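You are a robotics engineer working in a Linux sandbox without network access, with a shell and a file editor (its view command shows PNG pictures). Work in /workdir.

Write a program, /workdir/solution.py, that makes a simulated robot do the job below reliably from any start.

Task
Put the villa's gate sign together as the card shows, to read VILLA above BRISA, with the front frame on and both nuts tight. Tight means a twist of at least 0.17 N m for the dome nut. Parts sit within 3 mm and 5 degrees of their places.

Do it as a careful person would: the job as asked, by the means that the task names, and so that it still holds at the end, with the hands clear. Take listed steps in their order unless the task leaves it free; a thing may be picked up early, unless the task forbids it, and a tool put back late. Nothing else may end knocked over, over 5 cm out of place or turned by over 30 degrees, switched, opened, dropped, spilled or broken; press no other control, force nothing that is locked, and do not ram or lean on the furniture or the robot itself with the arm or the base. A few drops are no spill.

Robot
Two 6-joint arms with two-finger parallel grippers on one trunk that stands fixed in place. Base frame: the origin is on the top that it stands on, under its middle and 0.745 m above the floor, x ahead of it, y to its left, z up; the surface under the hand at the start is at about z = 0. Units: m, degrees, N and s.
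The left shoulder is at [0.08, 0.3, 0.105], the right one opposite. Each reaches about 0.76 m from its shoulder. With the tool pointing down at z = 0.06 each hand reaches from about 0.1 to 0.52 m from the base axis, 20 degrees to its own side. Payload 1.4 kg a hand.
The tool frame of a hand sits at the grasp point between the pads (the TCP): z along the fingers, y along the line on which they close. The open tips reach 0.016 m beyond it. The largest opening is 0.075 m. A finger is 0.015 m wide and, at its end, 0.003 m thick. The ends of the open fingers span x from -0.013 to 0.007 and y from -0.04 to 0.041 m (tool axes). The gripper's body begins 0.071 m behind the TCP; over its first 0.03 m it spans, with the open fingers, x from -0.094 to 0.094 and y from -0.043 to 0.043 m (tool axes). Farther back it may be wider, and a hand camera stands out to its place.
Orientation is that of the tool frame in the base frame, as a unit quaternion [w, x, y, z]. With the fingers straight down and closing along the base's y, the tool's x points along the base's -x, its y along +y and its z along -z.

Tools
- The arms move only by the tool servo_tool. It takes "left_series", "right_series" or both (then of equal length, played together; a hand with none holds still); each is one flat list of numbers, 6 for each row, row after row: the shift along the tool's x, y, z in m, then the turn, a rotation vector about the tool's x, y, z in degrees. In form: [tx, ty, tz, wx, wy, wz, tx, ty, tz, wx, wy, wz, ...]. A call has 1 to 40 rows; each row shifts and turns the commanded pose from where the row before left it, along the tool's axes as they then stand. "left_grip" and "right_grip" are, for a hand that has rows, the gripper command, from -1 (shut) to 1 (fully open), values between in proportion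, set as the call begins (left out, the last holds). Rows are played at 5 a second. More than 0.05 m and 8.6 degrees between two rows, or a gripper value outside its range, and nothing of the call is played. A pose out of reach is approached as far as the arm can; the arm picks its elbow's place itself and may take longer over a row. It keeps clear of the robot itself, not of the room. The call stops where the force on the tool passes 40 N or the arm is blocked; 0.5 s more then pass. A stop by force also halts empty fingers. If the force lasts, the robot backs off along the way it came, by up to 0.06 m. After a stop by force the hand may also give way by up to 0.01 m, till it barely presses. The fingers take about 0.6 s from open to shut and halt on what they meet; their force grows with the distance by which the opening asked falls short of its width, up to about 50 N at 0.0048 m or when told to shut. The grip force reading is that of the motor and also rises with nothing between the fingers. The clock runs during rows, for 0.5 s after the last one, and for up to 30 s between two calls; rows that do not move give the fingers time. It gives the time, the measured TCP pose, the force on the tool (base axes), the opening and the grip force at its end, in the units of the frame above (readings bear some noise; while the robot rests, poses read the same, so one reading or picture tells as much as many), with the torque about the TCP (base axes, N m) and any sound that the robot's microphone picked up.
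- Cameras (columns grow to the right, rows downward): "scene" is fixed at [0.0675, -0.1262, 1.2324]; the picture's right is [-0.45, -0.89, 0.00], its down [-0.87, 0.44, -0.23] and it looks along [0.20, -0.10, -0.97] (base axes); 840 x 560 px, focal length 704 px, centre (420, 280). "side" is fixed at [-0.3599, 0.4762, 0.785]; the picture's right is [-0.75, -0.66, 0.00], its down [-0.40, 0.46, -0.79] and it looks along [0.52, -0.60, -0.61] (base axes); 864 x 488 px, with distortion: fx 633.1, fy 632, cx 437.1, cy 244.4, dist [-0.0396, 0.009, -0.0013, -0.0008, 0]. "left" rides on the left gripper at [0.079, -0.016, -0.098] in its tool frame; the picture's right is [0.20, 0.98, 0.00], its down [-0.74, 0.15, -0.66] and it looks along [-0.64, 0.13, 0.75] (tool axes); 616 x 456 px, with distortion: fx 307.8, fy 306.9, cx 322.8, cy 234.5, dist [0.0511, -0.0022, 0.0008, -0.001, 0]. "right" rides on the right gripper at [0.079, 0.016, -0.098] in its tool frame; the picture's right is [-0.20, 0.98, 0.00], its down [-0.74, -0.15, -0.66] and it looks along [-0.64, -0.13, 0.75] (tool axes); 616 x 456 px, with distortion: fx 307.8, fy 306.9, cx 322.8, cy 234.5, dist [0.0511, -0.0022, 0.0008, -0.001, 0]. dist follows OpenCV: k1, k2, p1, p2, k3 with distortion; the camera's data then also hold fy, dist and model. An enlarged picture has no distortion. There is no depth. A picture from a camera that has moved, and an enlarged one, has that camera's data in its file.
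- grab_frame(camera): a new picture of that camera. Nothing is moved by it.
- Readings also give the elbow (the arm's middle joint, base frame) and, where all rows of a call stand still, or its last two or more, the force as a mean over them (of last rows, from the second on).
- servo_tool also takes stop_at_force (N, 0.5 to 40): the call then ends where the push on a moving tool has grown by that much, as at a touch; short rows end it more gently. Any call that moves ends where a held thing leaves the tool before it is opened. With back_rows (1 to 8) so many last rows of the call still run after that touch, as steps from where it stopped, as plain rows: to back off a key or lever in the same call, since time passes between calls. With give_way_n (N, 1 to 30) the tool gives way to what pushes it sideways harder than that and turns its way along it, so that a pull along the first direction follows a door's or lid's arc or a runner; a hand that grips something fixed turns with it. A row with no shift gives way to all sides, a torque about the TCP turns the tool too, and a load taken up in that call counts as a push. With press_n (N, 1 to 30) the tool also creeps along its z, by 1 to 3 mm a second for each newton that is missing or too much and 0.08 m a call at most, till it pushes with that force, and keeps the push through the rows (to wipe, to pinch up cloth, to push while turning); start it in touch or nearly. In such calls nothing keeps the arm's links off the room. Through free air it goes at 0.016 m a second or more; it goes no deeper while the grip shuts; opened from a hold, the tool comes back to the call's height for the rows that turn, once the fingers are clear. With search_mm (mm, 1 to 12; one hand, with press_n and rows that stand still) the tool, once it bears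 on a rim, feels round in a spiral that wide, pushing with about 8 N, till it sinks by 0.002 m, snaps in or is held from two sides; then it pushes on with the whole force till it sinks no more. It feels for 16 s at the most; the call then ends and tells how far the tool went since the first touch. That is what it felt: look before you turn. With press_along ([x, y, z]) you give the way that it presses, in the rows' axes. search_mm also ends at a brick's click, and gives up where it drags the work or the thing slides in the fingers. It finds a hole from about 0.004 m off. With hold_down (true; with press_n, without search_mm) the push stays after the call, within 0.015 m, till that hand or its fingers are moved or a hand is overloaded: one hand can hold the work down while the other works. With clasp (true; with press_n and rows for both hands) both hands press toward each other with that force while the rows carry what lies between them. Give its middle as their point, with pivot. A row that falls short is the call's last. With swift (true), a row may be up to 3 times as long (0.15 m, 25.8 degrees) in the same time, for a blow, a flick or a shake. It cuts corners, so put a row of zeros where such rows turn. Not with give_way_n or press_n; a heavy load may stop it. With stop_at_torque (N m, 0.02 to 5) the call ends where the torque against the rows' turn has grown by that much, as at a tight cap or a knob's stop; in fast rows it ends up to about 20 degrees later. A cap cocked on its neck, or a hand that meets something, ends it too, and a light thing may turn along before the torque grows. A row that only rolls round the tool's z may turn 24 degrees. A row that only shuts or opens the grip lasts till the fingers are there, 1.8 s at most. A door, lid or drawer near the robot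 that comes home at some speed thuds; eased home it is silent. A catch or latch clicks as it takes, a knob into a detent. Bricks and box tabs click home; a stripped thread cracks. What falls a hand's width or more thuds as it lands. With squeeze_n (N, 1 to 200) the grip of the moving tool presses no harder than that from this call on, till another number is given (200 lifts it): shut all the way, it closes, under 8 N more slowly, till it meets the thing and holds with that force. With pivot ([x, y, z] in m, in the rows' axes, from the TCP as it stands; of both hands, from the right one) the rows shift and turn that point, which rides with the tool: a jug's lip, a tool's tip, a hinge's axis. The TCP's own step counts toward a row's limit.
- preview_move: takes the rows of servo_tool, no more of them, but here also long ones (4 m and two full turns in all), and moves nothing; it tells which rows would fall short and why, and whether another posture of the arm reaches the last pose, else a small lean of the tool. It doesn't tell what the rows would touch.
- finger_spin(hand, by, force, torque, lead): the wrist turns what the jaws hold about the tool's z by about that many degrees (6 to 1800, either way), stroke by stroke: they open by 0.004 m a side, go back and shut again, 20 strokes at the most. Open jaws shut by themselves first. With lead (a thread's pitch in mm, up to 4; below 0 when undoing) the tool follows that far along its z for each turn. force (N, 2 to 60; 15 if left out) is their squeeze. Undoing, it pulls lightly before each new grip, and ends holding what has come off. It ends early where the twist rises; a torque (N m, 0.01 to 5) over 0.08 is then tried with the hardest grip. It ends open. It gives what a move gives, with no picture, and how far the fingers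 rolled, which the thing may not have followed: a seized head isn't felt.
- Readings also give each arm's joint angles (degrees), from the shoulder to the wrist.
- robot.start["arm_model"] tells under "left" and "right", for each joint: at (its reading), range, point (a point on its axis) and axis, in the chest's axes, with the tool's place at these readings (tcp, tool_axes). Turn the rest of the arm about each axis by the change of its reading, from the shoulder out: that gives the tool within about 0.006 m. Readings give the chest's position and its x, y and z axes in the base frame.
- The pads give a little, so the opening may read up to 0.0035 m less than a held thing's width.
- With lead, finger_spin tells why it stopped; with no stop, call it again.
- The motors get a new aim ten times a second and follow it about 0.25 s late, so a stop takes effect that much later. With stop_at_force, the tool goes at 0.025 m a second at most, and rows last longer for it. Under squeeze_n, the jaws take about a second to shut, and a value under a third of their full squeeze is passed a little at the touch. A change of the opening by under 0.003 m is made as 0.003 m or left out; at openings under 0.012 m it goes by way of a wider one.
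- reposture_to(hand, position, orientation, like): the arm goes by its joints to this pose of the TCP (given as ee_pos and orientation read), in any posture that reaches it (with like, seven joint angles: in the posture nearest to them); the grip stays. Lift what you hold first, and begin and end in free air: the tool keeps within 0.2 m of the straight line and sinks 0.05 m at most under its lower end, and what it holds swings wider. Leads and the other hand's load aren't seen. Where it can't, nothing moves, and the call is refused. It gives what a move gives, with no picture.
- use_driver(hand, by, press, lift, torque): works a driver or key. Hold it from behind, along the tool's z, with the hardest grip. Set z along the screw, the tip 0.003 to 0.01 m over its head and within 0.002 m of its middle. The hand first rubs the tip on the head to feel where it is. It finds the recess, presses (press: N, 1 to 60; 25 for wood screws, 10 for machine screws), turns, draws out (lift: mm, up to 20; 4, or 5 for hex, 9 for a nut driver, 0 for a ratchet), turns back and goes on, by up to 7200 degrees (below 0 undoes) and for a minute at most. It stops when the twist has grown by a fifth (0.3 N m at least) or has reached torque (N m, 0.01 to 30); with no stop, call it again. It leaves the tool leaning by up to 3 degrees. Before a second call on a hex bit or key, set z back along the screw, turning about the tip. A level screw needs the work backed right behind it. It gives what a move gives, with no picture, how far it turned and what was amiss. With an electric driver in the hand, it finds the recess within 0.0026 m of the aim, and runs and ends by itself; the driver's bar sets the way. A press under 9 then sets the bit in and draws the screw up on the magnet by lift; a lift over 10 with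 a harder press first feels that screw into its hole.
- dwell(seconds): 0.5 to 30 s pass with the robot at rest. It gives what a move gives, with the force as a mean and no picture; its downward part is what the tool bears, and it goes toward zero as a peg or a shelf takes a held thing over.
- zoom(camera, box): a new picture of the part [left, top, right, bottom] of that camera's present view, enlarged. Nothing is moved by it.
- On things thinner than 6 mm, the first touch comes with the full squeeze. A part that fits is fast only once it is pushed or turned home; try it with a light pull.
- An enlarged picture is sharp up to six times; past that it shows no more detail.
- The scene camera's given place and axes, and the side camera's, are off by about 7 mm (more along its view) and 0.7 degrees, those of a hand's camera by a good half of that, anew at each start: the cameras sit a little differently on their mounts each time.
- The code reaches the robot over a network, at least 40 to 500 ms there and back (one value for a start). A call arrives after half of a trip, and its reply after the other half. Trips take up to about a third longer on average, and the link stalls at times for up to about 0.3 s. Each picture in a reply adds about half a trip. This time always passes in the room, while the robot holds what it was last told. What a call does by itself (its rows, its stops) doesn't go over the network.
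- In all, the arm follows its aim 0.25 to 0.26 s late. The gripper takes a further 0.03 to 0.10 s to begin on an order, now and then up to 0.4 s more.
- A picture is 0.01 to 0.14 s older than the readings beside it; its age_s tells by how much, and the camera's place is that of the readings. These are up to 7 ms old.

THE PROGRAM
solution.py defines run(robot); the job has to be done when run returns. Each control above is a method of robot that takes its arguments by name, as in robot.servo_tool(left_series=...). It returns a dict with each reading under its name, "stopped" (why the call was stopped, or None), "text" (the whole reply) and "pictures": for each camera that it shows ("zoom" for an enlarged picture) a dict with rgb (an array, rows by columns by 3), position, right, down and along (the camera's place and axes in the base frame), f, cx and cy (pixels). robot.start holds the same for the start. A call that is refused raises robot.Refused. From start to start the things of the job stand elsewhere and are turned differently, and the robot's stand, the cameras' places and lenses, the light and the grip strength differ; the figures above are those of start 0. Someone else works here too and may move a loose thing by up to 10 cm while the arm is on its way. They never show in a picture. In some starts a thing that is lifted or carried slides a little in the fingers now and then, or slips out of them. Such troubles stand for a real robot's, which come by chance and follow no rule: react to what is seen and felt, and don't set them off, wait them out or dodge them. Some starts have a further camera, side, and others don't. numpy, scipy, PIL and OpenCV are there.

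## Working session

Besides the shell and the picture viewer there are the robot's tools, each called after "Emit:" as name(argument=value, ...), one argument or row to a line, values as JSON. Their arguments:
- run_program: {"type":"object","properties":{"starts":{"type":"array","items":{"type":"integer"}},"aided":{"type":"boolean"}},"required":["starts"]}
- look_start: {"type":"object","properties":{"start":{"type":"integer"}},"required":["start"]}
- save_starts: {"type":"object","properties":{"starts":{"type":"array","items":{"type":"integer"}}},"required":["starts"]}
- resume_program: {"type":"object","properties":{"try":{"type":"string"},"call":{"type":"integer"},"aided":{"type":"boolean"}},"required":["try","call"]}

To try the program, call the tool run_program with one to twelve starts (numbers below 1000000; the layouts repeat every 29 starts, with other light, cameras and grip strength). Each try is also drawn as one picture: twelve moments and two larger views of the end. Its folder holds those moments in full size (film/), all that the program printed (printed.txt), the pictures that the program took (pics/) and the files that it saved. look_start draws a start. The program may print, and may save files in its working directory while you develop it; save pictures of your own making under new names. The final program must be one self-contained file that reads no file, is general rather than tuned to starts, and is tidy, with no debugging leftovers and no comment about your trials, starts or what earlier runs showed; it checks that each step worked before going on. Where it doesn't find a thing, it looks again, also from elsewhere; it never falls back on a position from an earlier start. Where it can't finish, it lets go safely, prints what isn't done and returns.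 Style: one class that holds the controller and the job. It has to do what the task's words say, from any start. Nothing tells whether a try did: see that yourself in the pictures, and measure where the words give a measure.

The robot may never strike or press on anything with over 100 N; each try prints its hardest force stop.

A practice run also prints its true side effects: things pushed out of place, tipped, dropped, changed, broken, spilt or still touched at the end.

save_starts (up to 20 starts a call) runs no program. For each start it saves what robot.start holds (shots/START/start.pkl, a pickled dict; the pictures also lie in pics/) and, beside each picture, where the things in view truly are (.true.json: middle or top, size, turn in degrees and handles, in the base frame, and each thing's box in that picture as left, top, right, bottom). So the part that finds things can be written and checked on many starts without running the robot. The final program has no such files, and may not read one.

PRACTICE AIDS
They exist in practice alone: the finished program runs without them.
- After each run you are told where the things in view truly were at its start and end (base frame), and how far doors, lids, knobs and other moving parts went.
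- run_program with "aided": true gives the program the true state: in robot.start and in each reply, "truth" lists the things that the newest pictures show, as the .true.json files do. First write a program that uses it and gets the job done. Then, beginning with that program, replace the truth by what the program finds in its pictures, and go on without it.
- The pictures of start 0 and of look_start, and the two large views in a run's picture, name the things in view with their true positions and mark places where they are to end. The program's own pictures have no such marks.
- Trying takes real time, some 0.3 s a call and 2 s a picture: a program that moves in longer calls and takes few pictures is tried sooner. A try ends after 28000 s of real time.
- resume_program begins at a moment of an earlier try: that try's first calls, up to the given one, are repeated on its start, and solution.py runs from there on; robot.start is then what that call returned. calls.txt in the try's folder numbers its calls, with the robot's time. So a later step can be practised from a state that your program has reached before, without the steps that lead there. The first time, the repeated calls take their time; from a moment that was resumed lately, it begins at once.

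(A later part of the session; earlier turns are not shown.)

View /workdir/view/a.png

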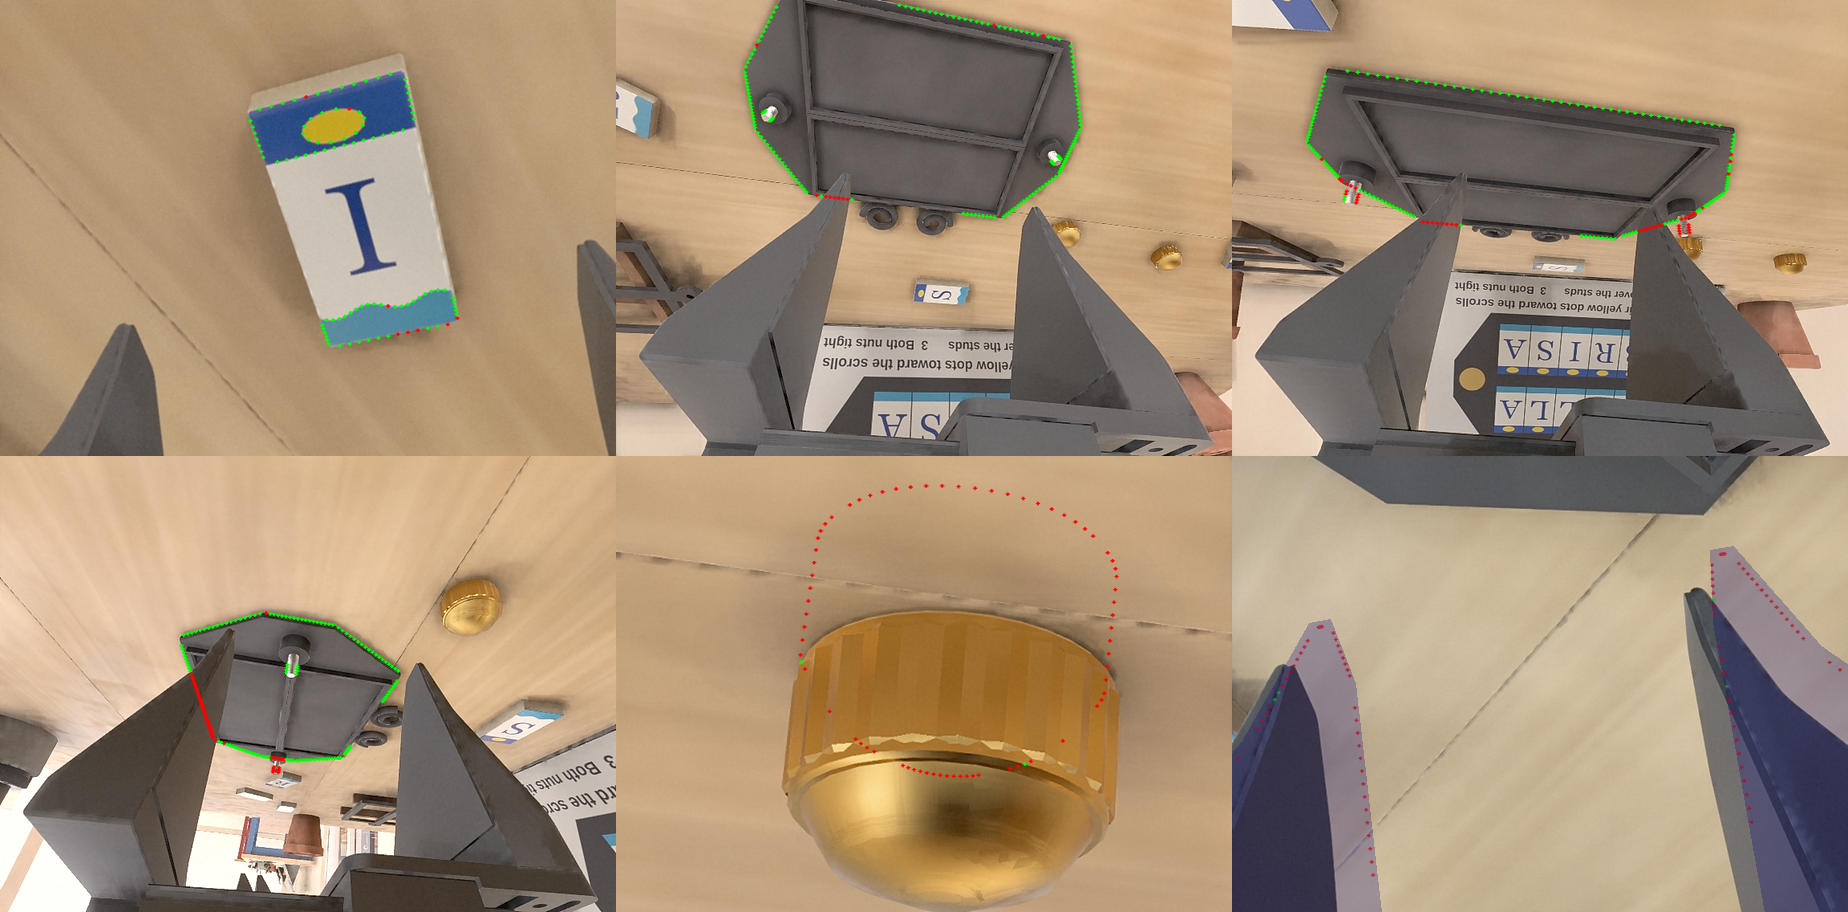

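```bash
cd /workdir && ls -la && cat parts/a_geom.py
```

```text
total 34532
drwxr-xr-x  9 agent agent     4096 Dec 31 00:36 .
drwxr-xr-x 22 root  root      4096 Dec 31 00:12 ..
-rw-r--r--  1 agent agent      256 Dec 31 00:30 C16.npy
drwxr-xr-x  2 agent agent     4096 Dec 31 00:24 __pycache__
-rw-r--r--  1 agent agent     1074 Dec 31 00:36 core.py
-rw-r--r--  1 agent agent     2974 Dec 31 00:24 dev.py
-rw-r--r--  1 agent agent      521 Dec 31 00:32 gp.pkl
-rw-r--r--  1 agent agent      861 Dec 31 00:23 kin.py
-rw-r--r--  1 agent agent     2433 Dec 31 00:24 kin2.py
-rw-r--r--  1 agent agent      516 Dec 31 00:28 lg.py
-rw-r--r--  1 agent agent      968 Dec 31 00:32 m_fing.py
-rw-r--r--  1 agent agent     1483 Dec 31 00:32 m_fing2.py
-rw-r--r--  1 agent agent     1501 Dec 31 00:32 m_frame.py
-rw-r--r--  1 agent agent     2873 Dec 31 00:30 m_sign.py
-rw-r--r--  1 agent agent     1083 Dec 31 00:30 m_sign2.py
-rw-r--r--  1 agent agent     1745 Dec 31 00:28 m_tile.py
-rw-r--r--  1 agent agent     2170 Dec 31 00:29 m_tile2.py
-rw-r--r--  1 agent agent     4131 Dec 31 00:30 meas.py
-rw-r--r--  1 agent agent      821 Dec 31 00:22 mont.py
drwxr-xr-x  2 agent agent     4096 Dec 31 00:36 parts
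drwxr-xr-x  2 agent agent     4096 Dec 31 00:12 pics
drwxr-xr-x  5 agent agent     4096 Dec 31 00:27 runs
drwxr-xr-x 31 agent agent     4096 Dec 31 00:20 shots
-rw-r--r--  1 agent agent     1877 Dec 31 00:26 solution.py
drwxr-xr-x  3 agent agent     4096 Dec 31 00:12 start0
-rw-r--r--  1 agent agent 21111194 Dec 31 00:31 sv.pkl
-rw-r--r--  1 agent agent     1750 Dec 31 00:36 t1.py
-rw-r--r--  1 agent agent     1852 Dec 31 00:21 tools_plot.py
-rw-r--r--  1 agent agent 14121220 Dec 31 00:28 tv.pkl
drwxr-xr-x  2 agent agent     4096 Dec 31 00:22 view
"""Assembles the gate sign: letter tiles, front frame, two dome nuts.

Lengths are in mm and angles in radians inside this file; the robot's units are used only at its interface.
A part's frame has x along the reading direction, y toward the top of the sign and z up, with z = 0 under the part.
"""
import cv2
import numpy as np
from scipy.optimize import least_squares
from scipy.spatial.transform import Rotation

DEG = np.pi / 180


# ---------------------------------------------------------------- rigid geometry (works on stacks of poses)

def pose(R=np.eye(3), p=(0, 0, 0)):
    R, p = np.asarray(R, float), np.asarray(p, float)
    T = np.zeros(np.broadcast_shapes(R.shape[:-2], p.shape[:-1]) + (4, 4))
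    T[..., :3, :3], T[..., :3, 3], T[..., 3, 3] = R, p, 1
    return T


def shift(x=0, y=0, z=0):
    return pose(p=np.stack(np.broadcast_arrays(x, y, z), -1))


def turn(axis, angle):
    angle = np.asarray(angle, float)
    i, j = (axis + 1) % 3, (axis + 2) % 3
    T = np.zeros(angle.shape + (4, 4))
    T[..., axis, axis] = T[..., 3, 3] = 1
    T[..., i, i] = T[..., j, j] = np.cos(angle)
    T[..., j, i], T[..., i, j] = np.sin(angle), -np.sin(angle)
    return T


def flat(x, y, yaw, z=0):
    return shift(x, y, z) @ turn(2, yaw)


def inverse(T):
    R = np.swapaxes(T[..., :3, :3], -1, -2)
    return pose(R, -(R @ T[..., :3, 3:])[..., 0])


def apply(T, points):
    return np.asarray(points, float) @ np.swapaxes(T[..., :3, :3], -1, -2) + T[..., None, :3, 3]


def to_pose(v):
    return pose(Rotation.from_rotvec(v[..., 3:]).as_matrix(), v[..., :3])


def to_vector(T):
    return np.concatenate([T[..., :3, 3], Rotation.from_matrix(T[..., :3, :3]).as_rotvec()], -1)


def yaw_of(T):
    return np.arctan2(T[..., 1, 0], T[..., 0, 0])


def tilt_of(T):
    return np.arccos(np.clip(np.abs(T[..., 2, 2]), 0, 1))


def level(T, z=0):
    return flat(T[0, 3], T[1, 3], yaw_of(T), z)


def gap(A, B):
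    """Distance between two poses in the table's plane."""
    return np.linalg.norm(A[..., :2, 3] - B[..., :2, 3], axis=-1)


def nearest_rotation(M):
    u, _, v = np.linalg.svd(M)
    return u @ v


def box(x, y, z=(0,)):
    return np.array([(a, b, c) for a in x for b in y for c in z], float)


# ---------------------------------------------------------------- the arms

SIDE = {"left": 1, "right": -1}
JOINT_LOW = np.array([-148, -88, 2, -88, 2, -118]) * DEG
JOINT_HIGH = np.array([148, 118, 175, 88, 178, 118]) * DEG
UPPER_ARM, FOREARM, WRIST = 264, (245, 60), 74
FLANGE = turn(1, np.pi / 2) @ shift(44, 0, 166.3)
DOWN = turn(1, np.pi)
TIP = np.array([1.2, 0, 16])


def arm_base(hand):
    return shift(60, 300 * SIDE[hand], 105)


def links(hand, q):
    """Frames of the upper arm, the forearm, the wrist and the tool. Both arms count their joints alike here."""
    upper = arm_base(hand) @ turn(2, q[..., 0]) @ shift(20) @ turn(1, q[..., 1])
    fore = upper @ shift(z=UPPER_ARM) @ turn(1, q[..., 2] - np.pi / 2)
    wrist = fore @ shift(FOREARM[0], 0, FOREARM[1]) @ turn(1, q[..., 3])
    return upper, fore, wrist, wrist @ shift(WRIST) @ turn(2, np.pi / 2 - q[..., 4]) @ turn(0, q[..., 5]) @ FLANGE


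def forward(hand, q):
    return links(hand, q)[3]


def solve(hand, T):
    """Joint angles for a tool pose; not a number where it is out of reach."""
    W = inverse(arm_base(hand)) @ T @ inverse(FLANGE)
    swing = np.arctan2(W[..., 1, 3], W[..., 0, 3])
    W = turn(2, -swing) @ W
    pitch = np.arctan2(-W[..., 0, 0], -W[..., 2, 0]) + np.pi / 2
    aside = np.arcsin(np.clip(W[..., 1, 0], -1, 1))
    rest = turn(2, -aside) @ turn(1, -pitch) @ W
    u, v = W[..., 0, 3] - 20 - WRIST * np.cos(pitch), W[..., 2, 3] + WRIST * np.sin(pitch)
    a, b, c = UPPER_ARM, np.hypot(*FOREARM), np.hypot(u, v)
    with np.errstate(invalid="ignore"):
        shoulder = np.arctan2(u, v) - np.arccos((a * a + c * c - b * b) / (2 * a * c))
        elbow = np.pi - np.arccos((a * a + b * b - c * c) / (2 * a * b)) + np.arctan2(FOREARM[1], FOREARM[0])
    return np.stack([swing, shoulder, elbow, pitch - shoulder - elbow + np.pi / 2, np.pi / 2 - aside,
                     np.arctan2(rest[..., 2, 1], rest[..., 1, 1])], -1)


def leeway(q):
    """How far a posture is from the ends of its joints and from a stretched elbow."""
    spare = np.minimum(np.minimum(q - JOINT_LOW, JOINT_HIGH - q).min(-1), (q[..., 2] - 24 * DEG) / 2)
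    return np.nan_to_num(spare, nan=-1)
```

```bash
cd /workdir && cat parts/b_vision.py && cat core.py && cat t1.py
```

```text
# ---------------------------------------------------------------- shapes of the parts

TILE_TOP, PLATE_TOP, WALL_TOP, BOSS_TOP, STUD_TOP, REST_TOP, FRAME_TOP, NUT_TOP = 9, 3, 7.4, 12.2, 26, 14, 5, 18.5
STUD_X, ROW_Y, PITCH = 100, 33.5, 30.45
WORDS = ("VILLA", "BRISA")
PLATE = [(118, -20), (118, 20), (85, 70.6), (-85, 70.6), (-118, 20), (-118, -20), (-85, -70.6), (85, -70.6)]
NUT_PROFILE = [(11.6, 0), (12.4, 0.9), (12.4, 10.8), (11.4, 11.8), (10.2, 14), (8, 16.1), (5, 17.7), (2, 18.4)]
LETTERS = {
    "V": [(3, [(-7.4, 9.6), (0.2, -9)]), (1.4, [(0.2, -10.5), (8, 9.6)]), (1.2, [(-11.2, 9.6), (-1.8, 9.6)]),
          (1.2, [(3.8, 9.6), (11.6, 9.6)])],
    "I": [(3, [(0, 9), (0, -10)]), (1.2, [(-5, 9.6), (5, 9.6)]), (1.2, [(-5, -10.4), (5, -10.4)])],
    "L": [(3, [(-3.8, 9), (-3.8, -10)]), (1.2, [(-9, 9.6), (1.8, 9.6)]),
          (1.4, [(-9, -10.4), (7, -10.2), (8.6, -4.5)])],
    "A": [(3, [(0, 8), (7.4, -10)]), (1.4, [(-0.4, 9.6), (-8, -10)]), (1.2, [(-5, -3.3), (4, -3.3)]),
          (1.2, [(-11.6, -10.4), (-3.5, -10.4)]), (1.2, [(1.8, -10.4), (11, -10.4)])],
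    "B": [(3, [(-4, 9), (-4, -10)]), (1.2, [(-9, 9.6), (2, 9.6), (5, 7.5), (5, 2.5), (2, 0), (-4, 0)]),
          (1.2, [(2, 0), (6.5, -2.5), (6.5, -8), (3, -10.4), (-9, -10.4)]),
          (3, [(5.6, 6.5), (5.6, 3.5)]), (3, [(7.3, -3.5), (7.3, -7)])],
    "R": [(3, [(-4.6, 9), (-4.6, -10)]), (1.2, [(-9.6, 9.6), (2, 9.6), (5, 7.5), (5, 2.3), (2, -0.5), (-4, -0.5)]),
          (1.2, [(-9.6, -10.4), (0.5, -10.4)]), (3, [(5.8, 6.5), (5.8, 3.3)]),
          (2.6, [(3.5, -1.5), (5.5, -4.5), (6.5, -9), (8.5, -10)])],
    "S": [(1.3, [(5.8, 4), (5.8, 9.5), (4, 8.3), (0, 9.7), (-4, 8.8), (-6, 6)]),
          (2.8, [(-5.8, 5), (-4.5, 2.3), (4, -1.8), (5.9, -5)]),
          (1.3, [(6, -6), (4, -9.5), (0, -10.5), (-5, -9), (-7, -10.3), (-7, -3.5)])],
}
BLUE_INSIDE, DARK_INSIDE, BRASS_INSIDE = np.array([[1, 0, -1], [0.6, 0.3, -0.2], [-0.4, -0.6, 1]])


def line(a, b, count, inset=0.08):
    """Points and directions along an edge. Seen from above, the inside lies to the left."""
    a, b = (np.append(p, 0)[:3].astype(float) for p in (a, b))
    return a + np.linspace(inset, 1 - inset, count)[:, None] * (b - a), np.tile((b - a) / np.linalg.norm(b - a), (count, 1))


def arc(centre, radius, angles, sense=1):
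    c, s = np.cos(angles), np.sin(angles)
    return np.append(centre, 0)[:3] + np.c_[c, s, 0 * c] * radius, np.c_[-s, c, 0 * c] * sense


def skyline(edge, profile, eye):
    """Moves an edge to that point of its cross-section (outward, up) which stands out most for the eye."""
    points, along = edge
    out = np.c_[along[:, 1], -along[:, 0], 0 * along[:, 0]]
    options = np.stack([points + out * a + (0, 0, b) for a, b in profile], 1)
    angle = np.arctan2(((options - eye) * out[:, None]).sum(-1), eye[2] - options[..., 2])
    return options[np.arange(len(points)), angle.argmax(1)], along


def flanks(centre, radius, low, high, eye, count):
    """The two straight outlines of an upright cylinder."""
    toward = eye[:2] - centre
    angles = np.arctan2(toward[1], toward[0]) + np.array([1, -1]) * np.arccos(min(radius / np.hypot(*toward), 1))
    right, left = arc(centre, radius, angles)[0][:, :2]
    return [line((*right, low), (*right, high), count), line((*left, high), (*left, low), count)]


def joined(edges, colour):
    points, along = (np.vstack(part) for part in zip(*edges))
    return points, along, np.tile(colour, (len(points), 1))


def tile_edges(eye):
    w, end, band = 14.86, 28.9, 18
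    x, t = np.linspace(13.5, -13.5, 20), np.linspace(0, 2 * np.pi, 14, endpoint=False)
    wave = np.c_[x, -20.36 - 1.15 * np.sin(x * 0.419), 0 * x], np.c_[-1 + 0 * x, 0.482 * np.cos(x * 0.419), 0 * x]
    dot = np.c_[5.97 * np.cos(t), 22.24 - 3.1 * np.sin(t), 0 * t], np.c_[-5.97 * np.sin(t), -3.1 * np.cos(t), 0 * t]
    points, along, colour = joined(
        [line((w, end), (-w, end), 12), line((-w, end), (-w, band), 7, 0.15), line((-w, band), (w, band), 14),
         line((w, band), (w, end), 7, 0.15), line((-w, -end), (w, -end), 12), line((w, -end), (w, -21), 6, 0.15),
         line((-w, -21), (-w, -end), 6, 0.15), wave, dot], BLUE_INSIDE)
    return points + (0, 0, TILE_TOP), along, colour


def sign_edges(eye, framed=False):
    edges = []
    for a, b in zip(PLATE, PLATE[1:] + PLATE[:1]):
        profile = [(-0.3, 0), (0, 0.4), (0, PLATE_TOP - 0.4), (-0.3, PLATE_TOP)]
        points, along = line(a, b, 44 if a[1] == b[1] else 18, 0.04)
        if a[1] == b[1]:
            profile += [(-3.75, WALL_TOP)] + [(0, BOSS_TOP + FRAME_TOP)] * framed
        points, along = skyline((points, along), profile, eye)
        keep = ((np.abs(points[:, 0]) > 47) | (points[:, 1] < 60)) & (points[:, 2] < BOSS_TOP)
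        edges.append((points[keep], along[keep]))
    studs = [edge for x in (-STUD_X, STUD_X) for edge in flanks(np.array([x, 0]), 2.9, 18.5, STUD_TOP - 1.2, eye, 4)]
    return tuple(np.vstack(pair) for pair in zip(joined(edges, DARK_INSIDE), joined(studs, -DARK_INSIDE)))


def frame_edges(eye):
    edges = []
    for s in (1, -1):
        for a, b, count in (((85, 70.7), (-85, 70.7), 34), ((85, 14), (85, 70.7), 12), ((85, -70.7), (85, -14), 12),
                            ((-74, 60), (74, 60), 30), ((74, 60), (74, 6.9), 12), ((74, 6.9), (-74, 6.9), 30),
                            ((-74, 6.9), (-74, 60), 12)):
            edges.append(line(np.multiply(a, s), np.multiply(b, s), count, 0.06))
        edges.append(arc((STUD_X * s, 0), 12.95, np.linspace(-2.2, 2.2, 14) + (s < 0) * np.pi))
    profile = [(-0.3, 0), (0, 0.3), (0, FRAME_TOP - 0.3), (-0.3, FRAME_TOP)]
    return joined([skyline(edge, profile, eye) for edge in edges], DARK_INSIDE)


def nut_edges(eye):
    ring = arc((0, 0), 0, np.linspace(0, 2 * np.pi, 56, endpoint=False))
    return joined([skyline(ring, NUT_PROFILE, eye)] + flanks(np.zeros(2), 12.4, 1, 10.7, eye, 8), BRASS_INSIDE)


def finger_edges(eye, opening=75):
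    edges = []
    for s in (1, -1):
        corners = np.array([(-28.5, 0.2, -11.8), (-4.4, 0, 15.9), (6.9, 0, 16), (7, 1.3, 16.15), (7, 2.1, 16.15),
                            (6.6, 2.9, 16.6), (6.7, 7.8, -11), (6.8, 16.4, -31.8)]) * (1, s, 1) + (0, s * opening / 2, 0)
        for i, count in ((0, 14), (1, 8), (3, 4), (5, 14), (6, 10)):
            edges.append(line(*corners[i:i + 2][::s], count, 0.12))
    return joined(edges, DARK_INSIDE)


def hand_blocks(opening):
    """Corners of convex blocks that cover the gripper as its own camera sees it."""
    fingers = [np.vstack([box(x, (s * opening / 2, s * (opening / 2 + thick)), (z,)) for x, thick, z in levels])
               for s in (1, -1) for levels in ((((-5.5, 7.5), 3.5, 17), ((-30, 7.5), 8.5, -11)),
                                               (((-30, 7.5), 8.5, -11), ((-70, 7.5), 30, -62)))]
    return fingers + [box((-94, 8), (-62, 62), (-58, -100))]


# ---------------------------------------------------------------- seeing
# A view is a dict: rgb, f, cx, cy, pose (of the camera) and hidden (a mask of the pixels to ignore).

def project(view, points):
    P = apply(inverse(view["pose"]), points)
    depth = np.maximum(P[..., 2], 1)
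    return P[..., :2] / depth[..., None] * view["f"] + (view["cx"], view["cy"]), depth


def sample(image, uv, outside=0):
    uv = (uv - 0.5).astype(np.float32)
    return cv2.remap(image, uv[..., 0], uv[..., 1], cv2.INTER_LINEAR, borderValue=(outside,) * 3)


def plane_grid(x0, x1, y0, y1, step):
    x, y = np.meshgrid(np.arange(x0, x1, step) + step / 2, np.arange(y0, y1, step) + step / 2)
    return np.stack([x, y, 0 * x], -1)


def smoothed(view, T, step):
    """The picture in log colour, blurred so that it can be sampled at that step near T."""
    blur = 0.4 * step * view["f"] / project(view, T[None, :3, 3])[1][0]
    return np.log(cv2.GaussianBlur(view["rgb"], (0, 0), float(np.clip(blur, 0.3, 8))) + 12)


def hide(view, blocks):
    for block in blocks:
        hull = cv2.convexHull(np.clip(project(view, block)[0], -9999, 9999).astype(np.int32))
        cv2.fillConvexPoly(view["hidden"], hull, 1)


def template(size, step, ground, shapes):
    """Log colour picture of half size (x, y), painted from (colour, polygon) pairs."""
    fine = 4 / step
    image = np.full((round(2 * size[1] / step) * 4, round(2 * size[0] / step) * 4, 3), ground, np.float32)
    for colour, polygon in shapes:
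        corners = np.asarray(polygon, float)[:, :2] * fine + np.array(image.shape[1::-1]) / 2 - 0.5
        cv2.fillPoly(image, [np.round(corners).astype(np.int32)], colour)
    return np.log(cv2.resize(image, None, fx=0.25, fy=0.25, interpolation=cv2.INTER_AREA) + 12), step


def rectangle(x0, x1, y0, y1):
    return np.array([(x0, y0), (x1, y0), (x1, y1), (x0, y1)], float)


def disc(x, y, a, b=None):
    return arc((x, y), (a, b or a, 0), np.linspace(0, 2 * np.pi, 24))[0][:, :2]


WOOD, IRON, WHITE, BLUE, TEAL, YELLOW, BRASS = ((170, 135, 90), (52, 50, 50), (205, 200, 185), (40, 60, 150),
                                                (55, 130, 160), (220, 185, 40), (175, 115, 25))
FRAME_SHAPES = [rectangle(-85, 85, 60, 70.7), rectangle(-85, 85, -70.7, -60), rectangle(-STUD_X, STUD_X, -7, 7),
                rectangle(74, 85, -70, 70), rectangle(-85, -74, -70, 70), disc(STUD_X, 0, 13), disc(-STUD_X, 0, 13)]
SIGN_SHAPES = [np.array(PLATE), disc(-25, 85, 16), disc(25, 85, 16)]
TEMPLATES = {
    "tile": template((15, 28.5), 1.5, WHITE, [(BLUE, rectangle(-15, 15, 18, 29)), (YELLOW, disc(0, 22.2, 6, 3.1)),
                                              (TEAL, rectangle(-15, 15, -29, -20.4)),
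                                              ((160, 160, 170), rectangle(-8, 8, -11, 10))]),
    "nut": template((20, 20), 1, WOOD, [(BRASS, disc(0, 0, 13))]),
    "sign": template((132, 108), 3, WOOD, [(IRON, shape) for shape in SIGN_SHAPES]),
    "frame": template((120, 80), 2, WOOD, [(IRON, shape) for shape in FRAME_SHAPES]),
}
EDGES = {"tile": tile_edges, "nut": nut_edges, "sign": sign_edges, "frame": frame_edges}
FACE = {"tile": TILE_TOP, "nut": 9, "sign": PLATE_TOP, "frame": FRAME_TOP / 2}


def match(view, kind, guess, radius, turns):
    """The best place for a part's template in the plane of a guess, and its correlation."""
    pattern, step = TEMPLATES[kind]
    image = smoothed(view, guess, step)
    mean = image[::8, ::8].mean((0, 1))
    image[view["hidden"] > 0] = mean
    image -= mean
    spare = int(radius / step) + 1
    x, y = (np.array(pattern.shape[1::-1]) / 2 + spare) * step
    grid = plane_grid(-x, x - step / 2, -y, y - step / 2, step) + (0, 0, FACE[kind])
    best = -1, guess
    for angle in turns:
        T = guess @ turn(2, angle)
        score = cv2.matchTemplate(sample(image, project(view, apply(T, grid))[0]), pattern, cv2.TM_CCOEFF_NORMED)
        _, top, _, (i, j) = cv2.minMaxLoc(score)
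        if top > best[0]:
            best = top, T @ shift((i - spare) * step, (j - spare) * step)
    return best


def find_edges(view, T, model, reach):
    """Looks for the model's edges within reach. Returns model points, image normals and found pixels."""
    points, along, colour = model(apply(inverse(T), view["pose"][None, :3, 3])[0])
    uv, depth = project(view, apply(T, points))
    tangent = project(view, apply(T, points + 0.05 * along))[0] - uv
    tangent /= np.linalg.norm(tangent, axis=1, keepdims=True) + 1e-9
    normal = np.c_[-tangent[:, 1], tangent[:, 0]]
    seen = (sample(view["hidden"], uv[:, None], 1)[:, 0] == 0) & (uv > 5).all(1) & (uv < np.array(view["rgb"].shape[1::-1]) - 5).all(1)
    if not seen.any():
        return points[seen], normal[seen], uv[seen], seen[seen]
    points, colour, uv, normal, tangent = (a[seen] for a in (points, colour, uv, normal, tangent))
    step = np.maximum(reach * view["f"] / depth[seen] / 24, 0.25)
    count, half = 24, int(np.clip(1.2 / np.median(step), 1, 5) + 0.5)
    offsets = np.arange(-count - half, count + half + 1) * step[:, None]
    spots = uv[:, None] + offsets[..., None] * normal[:, None]
    profile = sum(sample(view["rgb"], spots + k * tangent[:, None]) for k in (-2, -1, 0, 1, 2)) / 5
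    value = (profile * colour[:, None]).sum(-1)
    rise = value[:, 2 * half:] - value[:, :-2 * half]
    rise *= sample(view["hidden"], spots[:, half:-half], 1) == 0
    peak = (rise * np.exp(-0.5 * (np.arange(-count, count + 1) / count) ** 2))[:, 1:-1].argmax(1) + 1
    a, b, c = (rise[np.arange(len(peak)), peak + k] for k in (-1, 0, 1))
    fine = np.clip(0.5 * (a - c) / np.minimum(a - 2 * b + c, -1e-6), -1, 1)
    good = (b >= a) & (b >= c) & (b > max(4, 0.15 * np.percentile(b, 80)))
    return points, normal, uv + normal * ((peak - count + fine) * step)[:, None], good


def fit(views, model, guess, slack, reaches):
    """Refines a pose on the edges in the views. Slack is the guess's uncertainty (mm, degrees) in its own axes.

    Returns the pose, the share of the visible edge points that agree with it, and their number.
    """
    T, prior = guess, np.diag(1 / (np.asarray(slack, float) * (1, 1, 1, DEG, DEG, DEG)) ** 2)
    for reach in reaches:
        found = [(view, *find_edges(view, T, model, reach)) for view in views]
        for _ in range(5):
            H, g, agree, visible = prior.copy(), -prior @ to_vector(inverse(guess) @ T), 0, 0
            for view, points, normal, target, good in found:
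                M = inverse(view["pose"]) @ T
                P = apply(M, points)
                uv = P[:, :2] / P[:, 2:] * view["f"] + (view["cx"], view["cy"])
                pixel = P[:, 2] / view["f"]
                error = ((target - uv) * normal).sum(1) * pixel
                push = np.c_[normal, -(normal * P[:, :2]).sum(1) / P[:, 2]] @ M[:3, :3]
                J, noise = np.c_[push, np.cross(points, push)], np.hypot(0.5 * pixel, 0.05)
                weight = good / noise ** 2 / (1 + (error / np.maximum(1.5 * noise, reach / 4)) ** 2) ** 2
                H, g = H + (J.T * weight) @ J, g + (J.T * weight) @ error
                agree, visible = agree + (good & (np.abs(error) < 2.5 * noise)).sum(), visible + len(good)
            T = T @ to_pose(np.linalg.solve(H, g))
    return T, agree / max(visible, 1), agree


def read_letter(view, T):
    """The letter on a tile and its lead over the next best one."""
    grid = plane_grid(-13, 13, -14, 14, 0.5) + (0, 0, TILE_TOP)
    ink = -sample(smoothed(view, T, 0.5)[..., 0], project(view, apply(T, grid))[0])
    scores = {}
    for letter, strokes in LETTERS.items():
        drawn = np.zeros((280, 260), np.float32)
        for width, stroke in strokes:
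            cv2.polylines(drawn, [np.round((np.array(stroke) + (13, 14)) * 10).astype(np.int32)], False, 1, int(width * 10))
        drawn = cv2.GaussianBlur(cv2.resize(drawn, ink.shape[::-1], interpolation=cv2.INTER_AREA), (0, 0), 0.8)
        scores[letter] = np.corrcoef(drawn.ravel(), ink.ravel())[0, 1]
    first, second = sorted(scores, key=scores.get)[:-3:-1]
    return first, scores[first] - scores[second], scores[first]
import glob as _g
exec(open('/workdir/parts/a_geom.py').read()); exec(open('/workdir/parts/b_vision.py').read())
np.set_printoptions(precision=2,suppress=True,linewidth=200)
def mkview(p,C=None):
    if C is None: C=pose(nearest_rotation(np.array([p['right'],p['down'],p['along']],float).T),np.array(p['position'])*1000)
    return dict(rgb=p['rgb'].astype(np.float32),f=p['f'],cx=p['cx'],cy=p['cy'],pose=C,hidden=np.zeros(p['rgb'].shape[:2],np.uint8))
def overlay(view,items,gamma=.7):
    im=(255*(view['rgb'][...,::-1]/255.)**gamma).astype(np.uint8).copy()
    im[view['hidden']>0]=im[view['hidden']>0]//2+np.array([60,0,0],np.uint8)
    for model,T in items:
        pts,n,tg,good=find_edges(view,T,model,.7)
        if not len(pts): continue
        uv,d=project(view,apply(T,pts)); e=np.abs(((tg-uv)*n).sum(1))*d/view['f']
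        for p,g,ee,dd in zip(uv,good,e,d): cv2.circle(im,tuple(((p-.5)*16).astype(int)),20,(0,255,0) if g and ee<2.5*np.hypot(.5*dd/view['f'],.05) else (0,0,255),-1,cv2.LINE_AA,4)
    return im
def v6(T): return to_vector(T)/(1,1,1,DEG,DEG,DEG)
from core import *; from lg import *; import time
L=load('005_start16'); tr=[x for x in L[0]['truth'] if x['name']=='letter tile']
for e,x in zip(L[12:22],tr):
    v=mkview(e['pic']); t=time.time()
    sc,T=match(v,'tile',flat(x['centre'][0]*1000,x['centre'][1]*1000,0),40,np.arange(0,360,10)*DEG); t1=time.time()
    T,q,n=fit([v],tile_edges,T,(5,5,20,1,1,10),(4,2,1,.6)); print(round(sc,2),round(q,2),n,v6(T),x['yaw'],read_letter(v,T),round(t1-t,2),round(time.time()-t1,2))
L2=load('004_start0'); ims=[]
for e in [e for e in L2 if e['tag']=='tile'][-6:]:
    v=mkview(e['pic']); sc,T=match(v,'tile',flat(330,-512,163*DEG),30,np.arange(-10,11,5)*DEG)
    T,q,n=fit([v],tile_edges,T,(20,20,20,6,6,10),(4,2,1,.6)); print(round(sc,2),round(q,2),n,v6(flat(0,0,0)@T@turn(2,-163*DEG)),read_letter(v,T))
ims.append(overlay(v,[(tile_edges,T)]))
for i in (24,29,34):
    v=mkview(L[i]['pic']); T,q,n=fit([v],sign_edges,flat(320,150,-90*DEG),(20,20,20,6,6,6),(20,12,6,3,1.5,.7)); print(q,n,v6(T@turn(2,90*DEG))); ims.append(overlay(v,[(sign_edges,T)]))
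v=mkview(L[39]['pic']); sc,T=match(v,'nut',flat(414,422,0),10,[0]); print(sc,v6(T))
g=[x for x in L[0]['truth'] if x['name']=='dome nut'][-1]['centre']
sc,T=match(v,'nut',flat(g[0]*1000,g[1]*1000,0),15,[0]); print(sc,v6(T))
T,q,n=fit([v],nut_edges,T,(20,20,20,3,3,.01),(6,4,2,1,.6)); print(q,n,v6(T)); ims.append(overlay(v,[(nut_edges,T)]))
from dev import MOUNT
M=MOUNT['right'].copy(); M[:3,3]*=1000
v=mkview(L[51]['pic'],M); m=lambda eye:finger_edges(eye,60); T,q,n=fit([v],m,np.eye(4),(5,5,5,.5,.5,.5),(6,4,2,1,.5)); print(q,n,v6(T)); hide(v,[apply(T,b) for b in hand_blocks(60)]); im=overlay(v,[]); v['hidden'][:]=0; ims.append(cv2.addWeighted(im,.5,overlay(v,[(m,T)]),.5,0))
mont(ims,'view/a.png',3)
```

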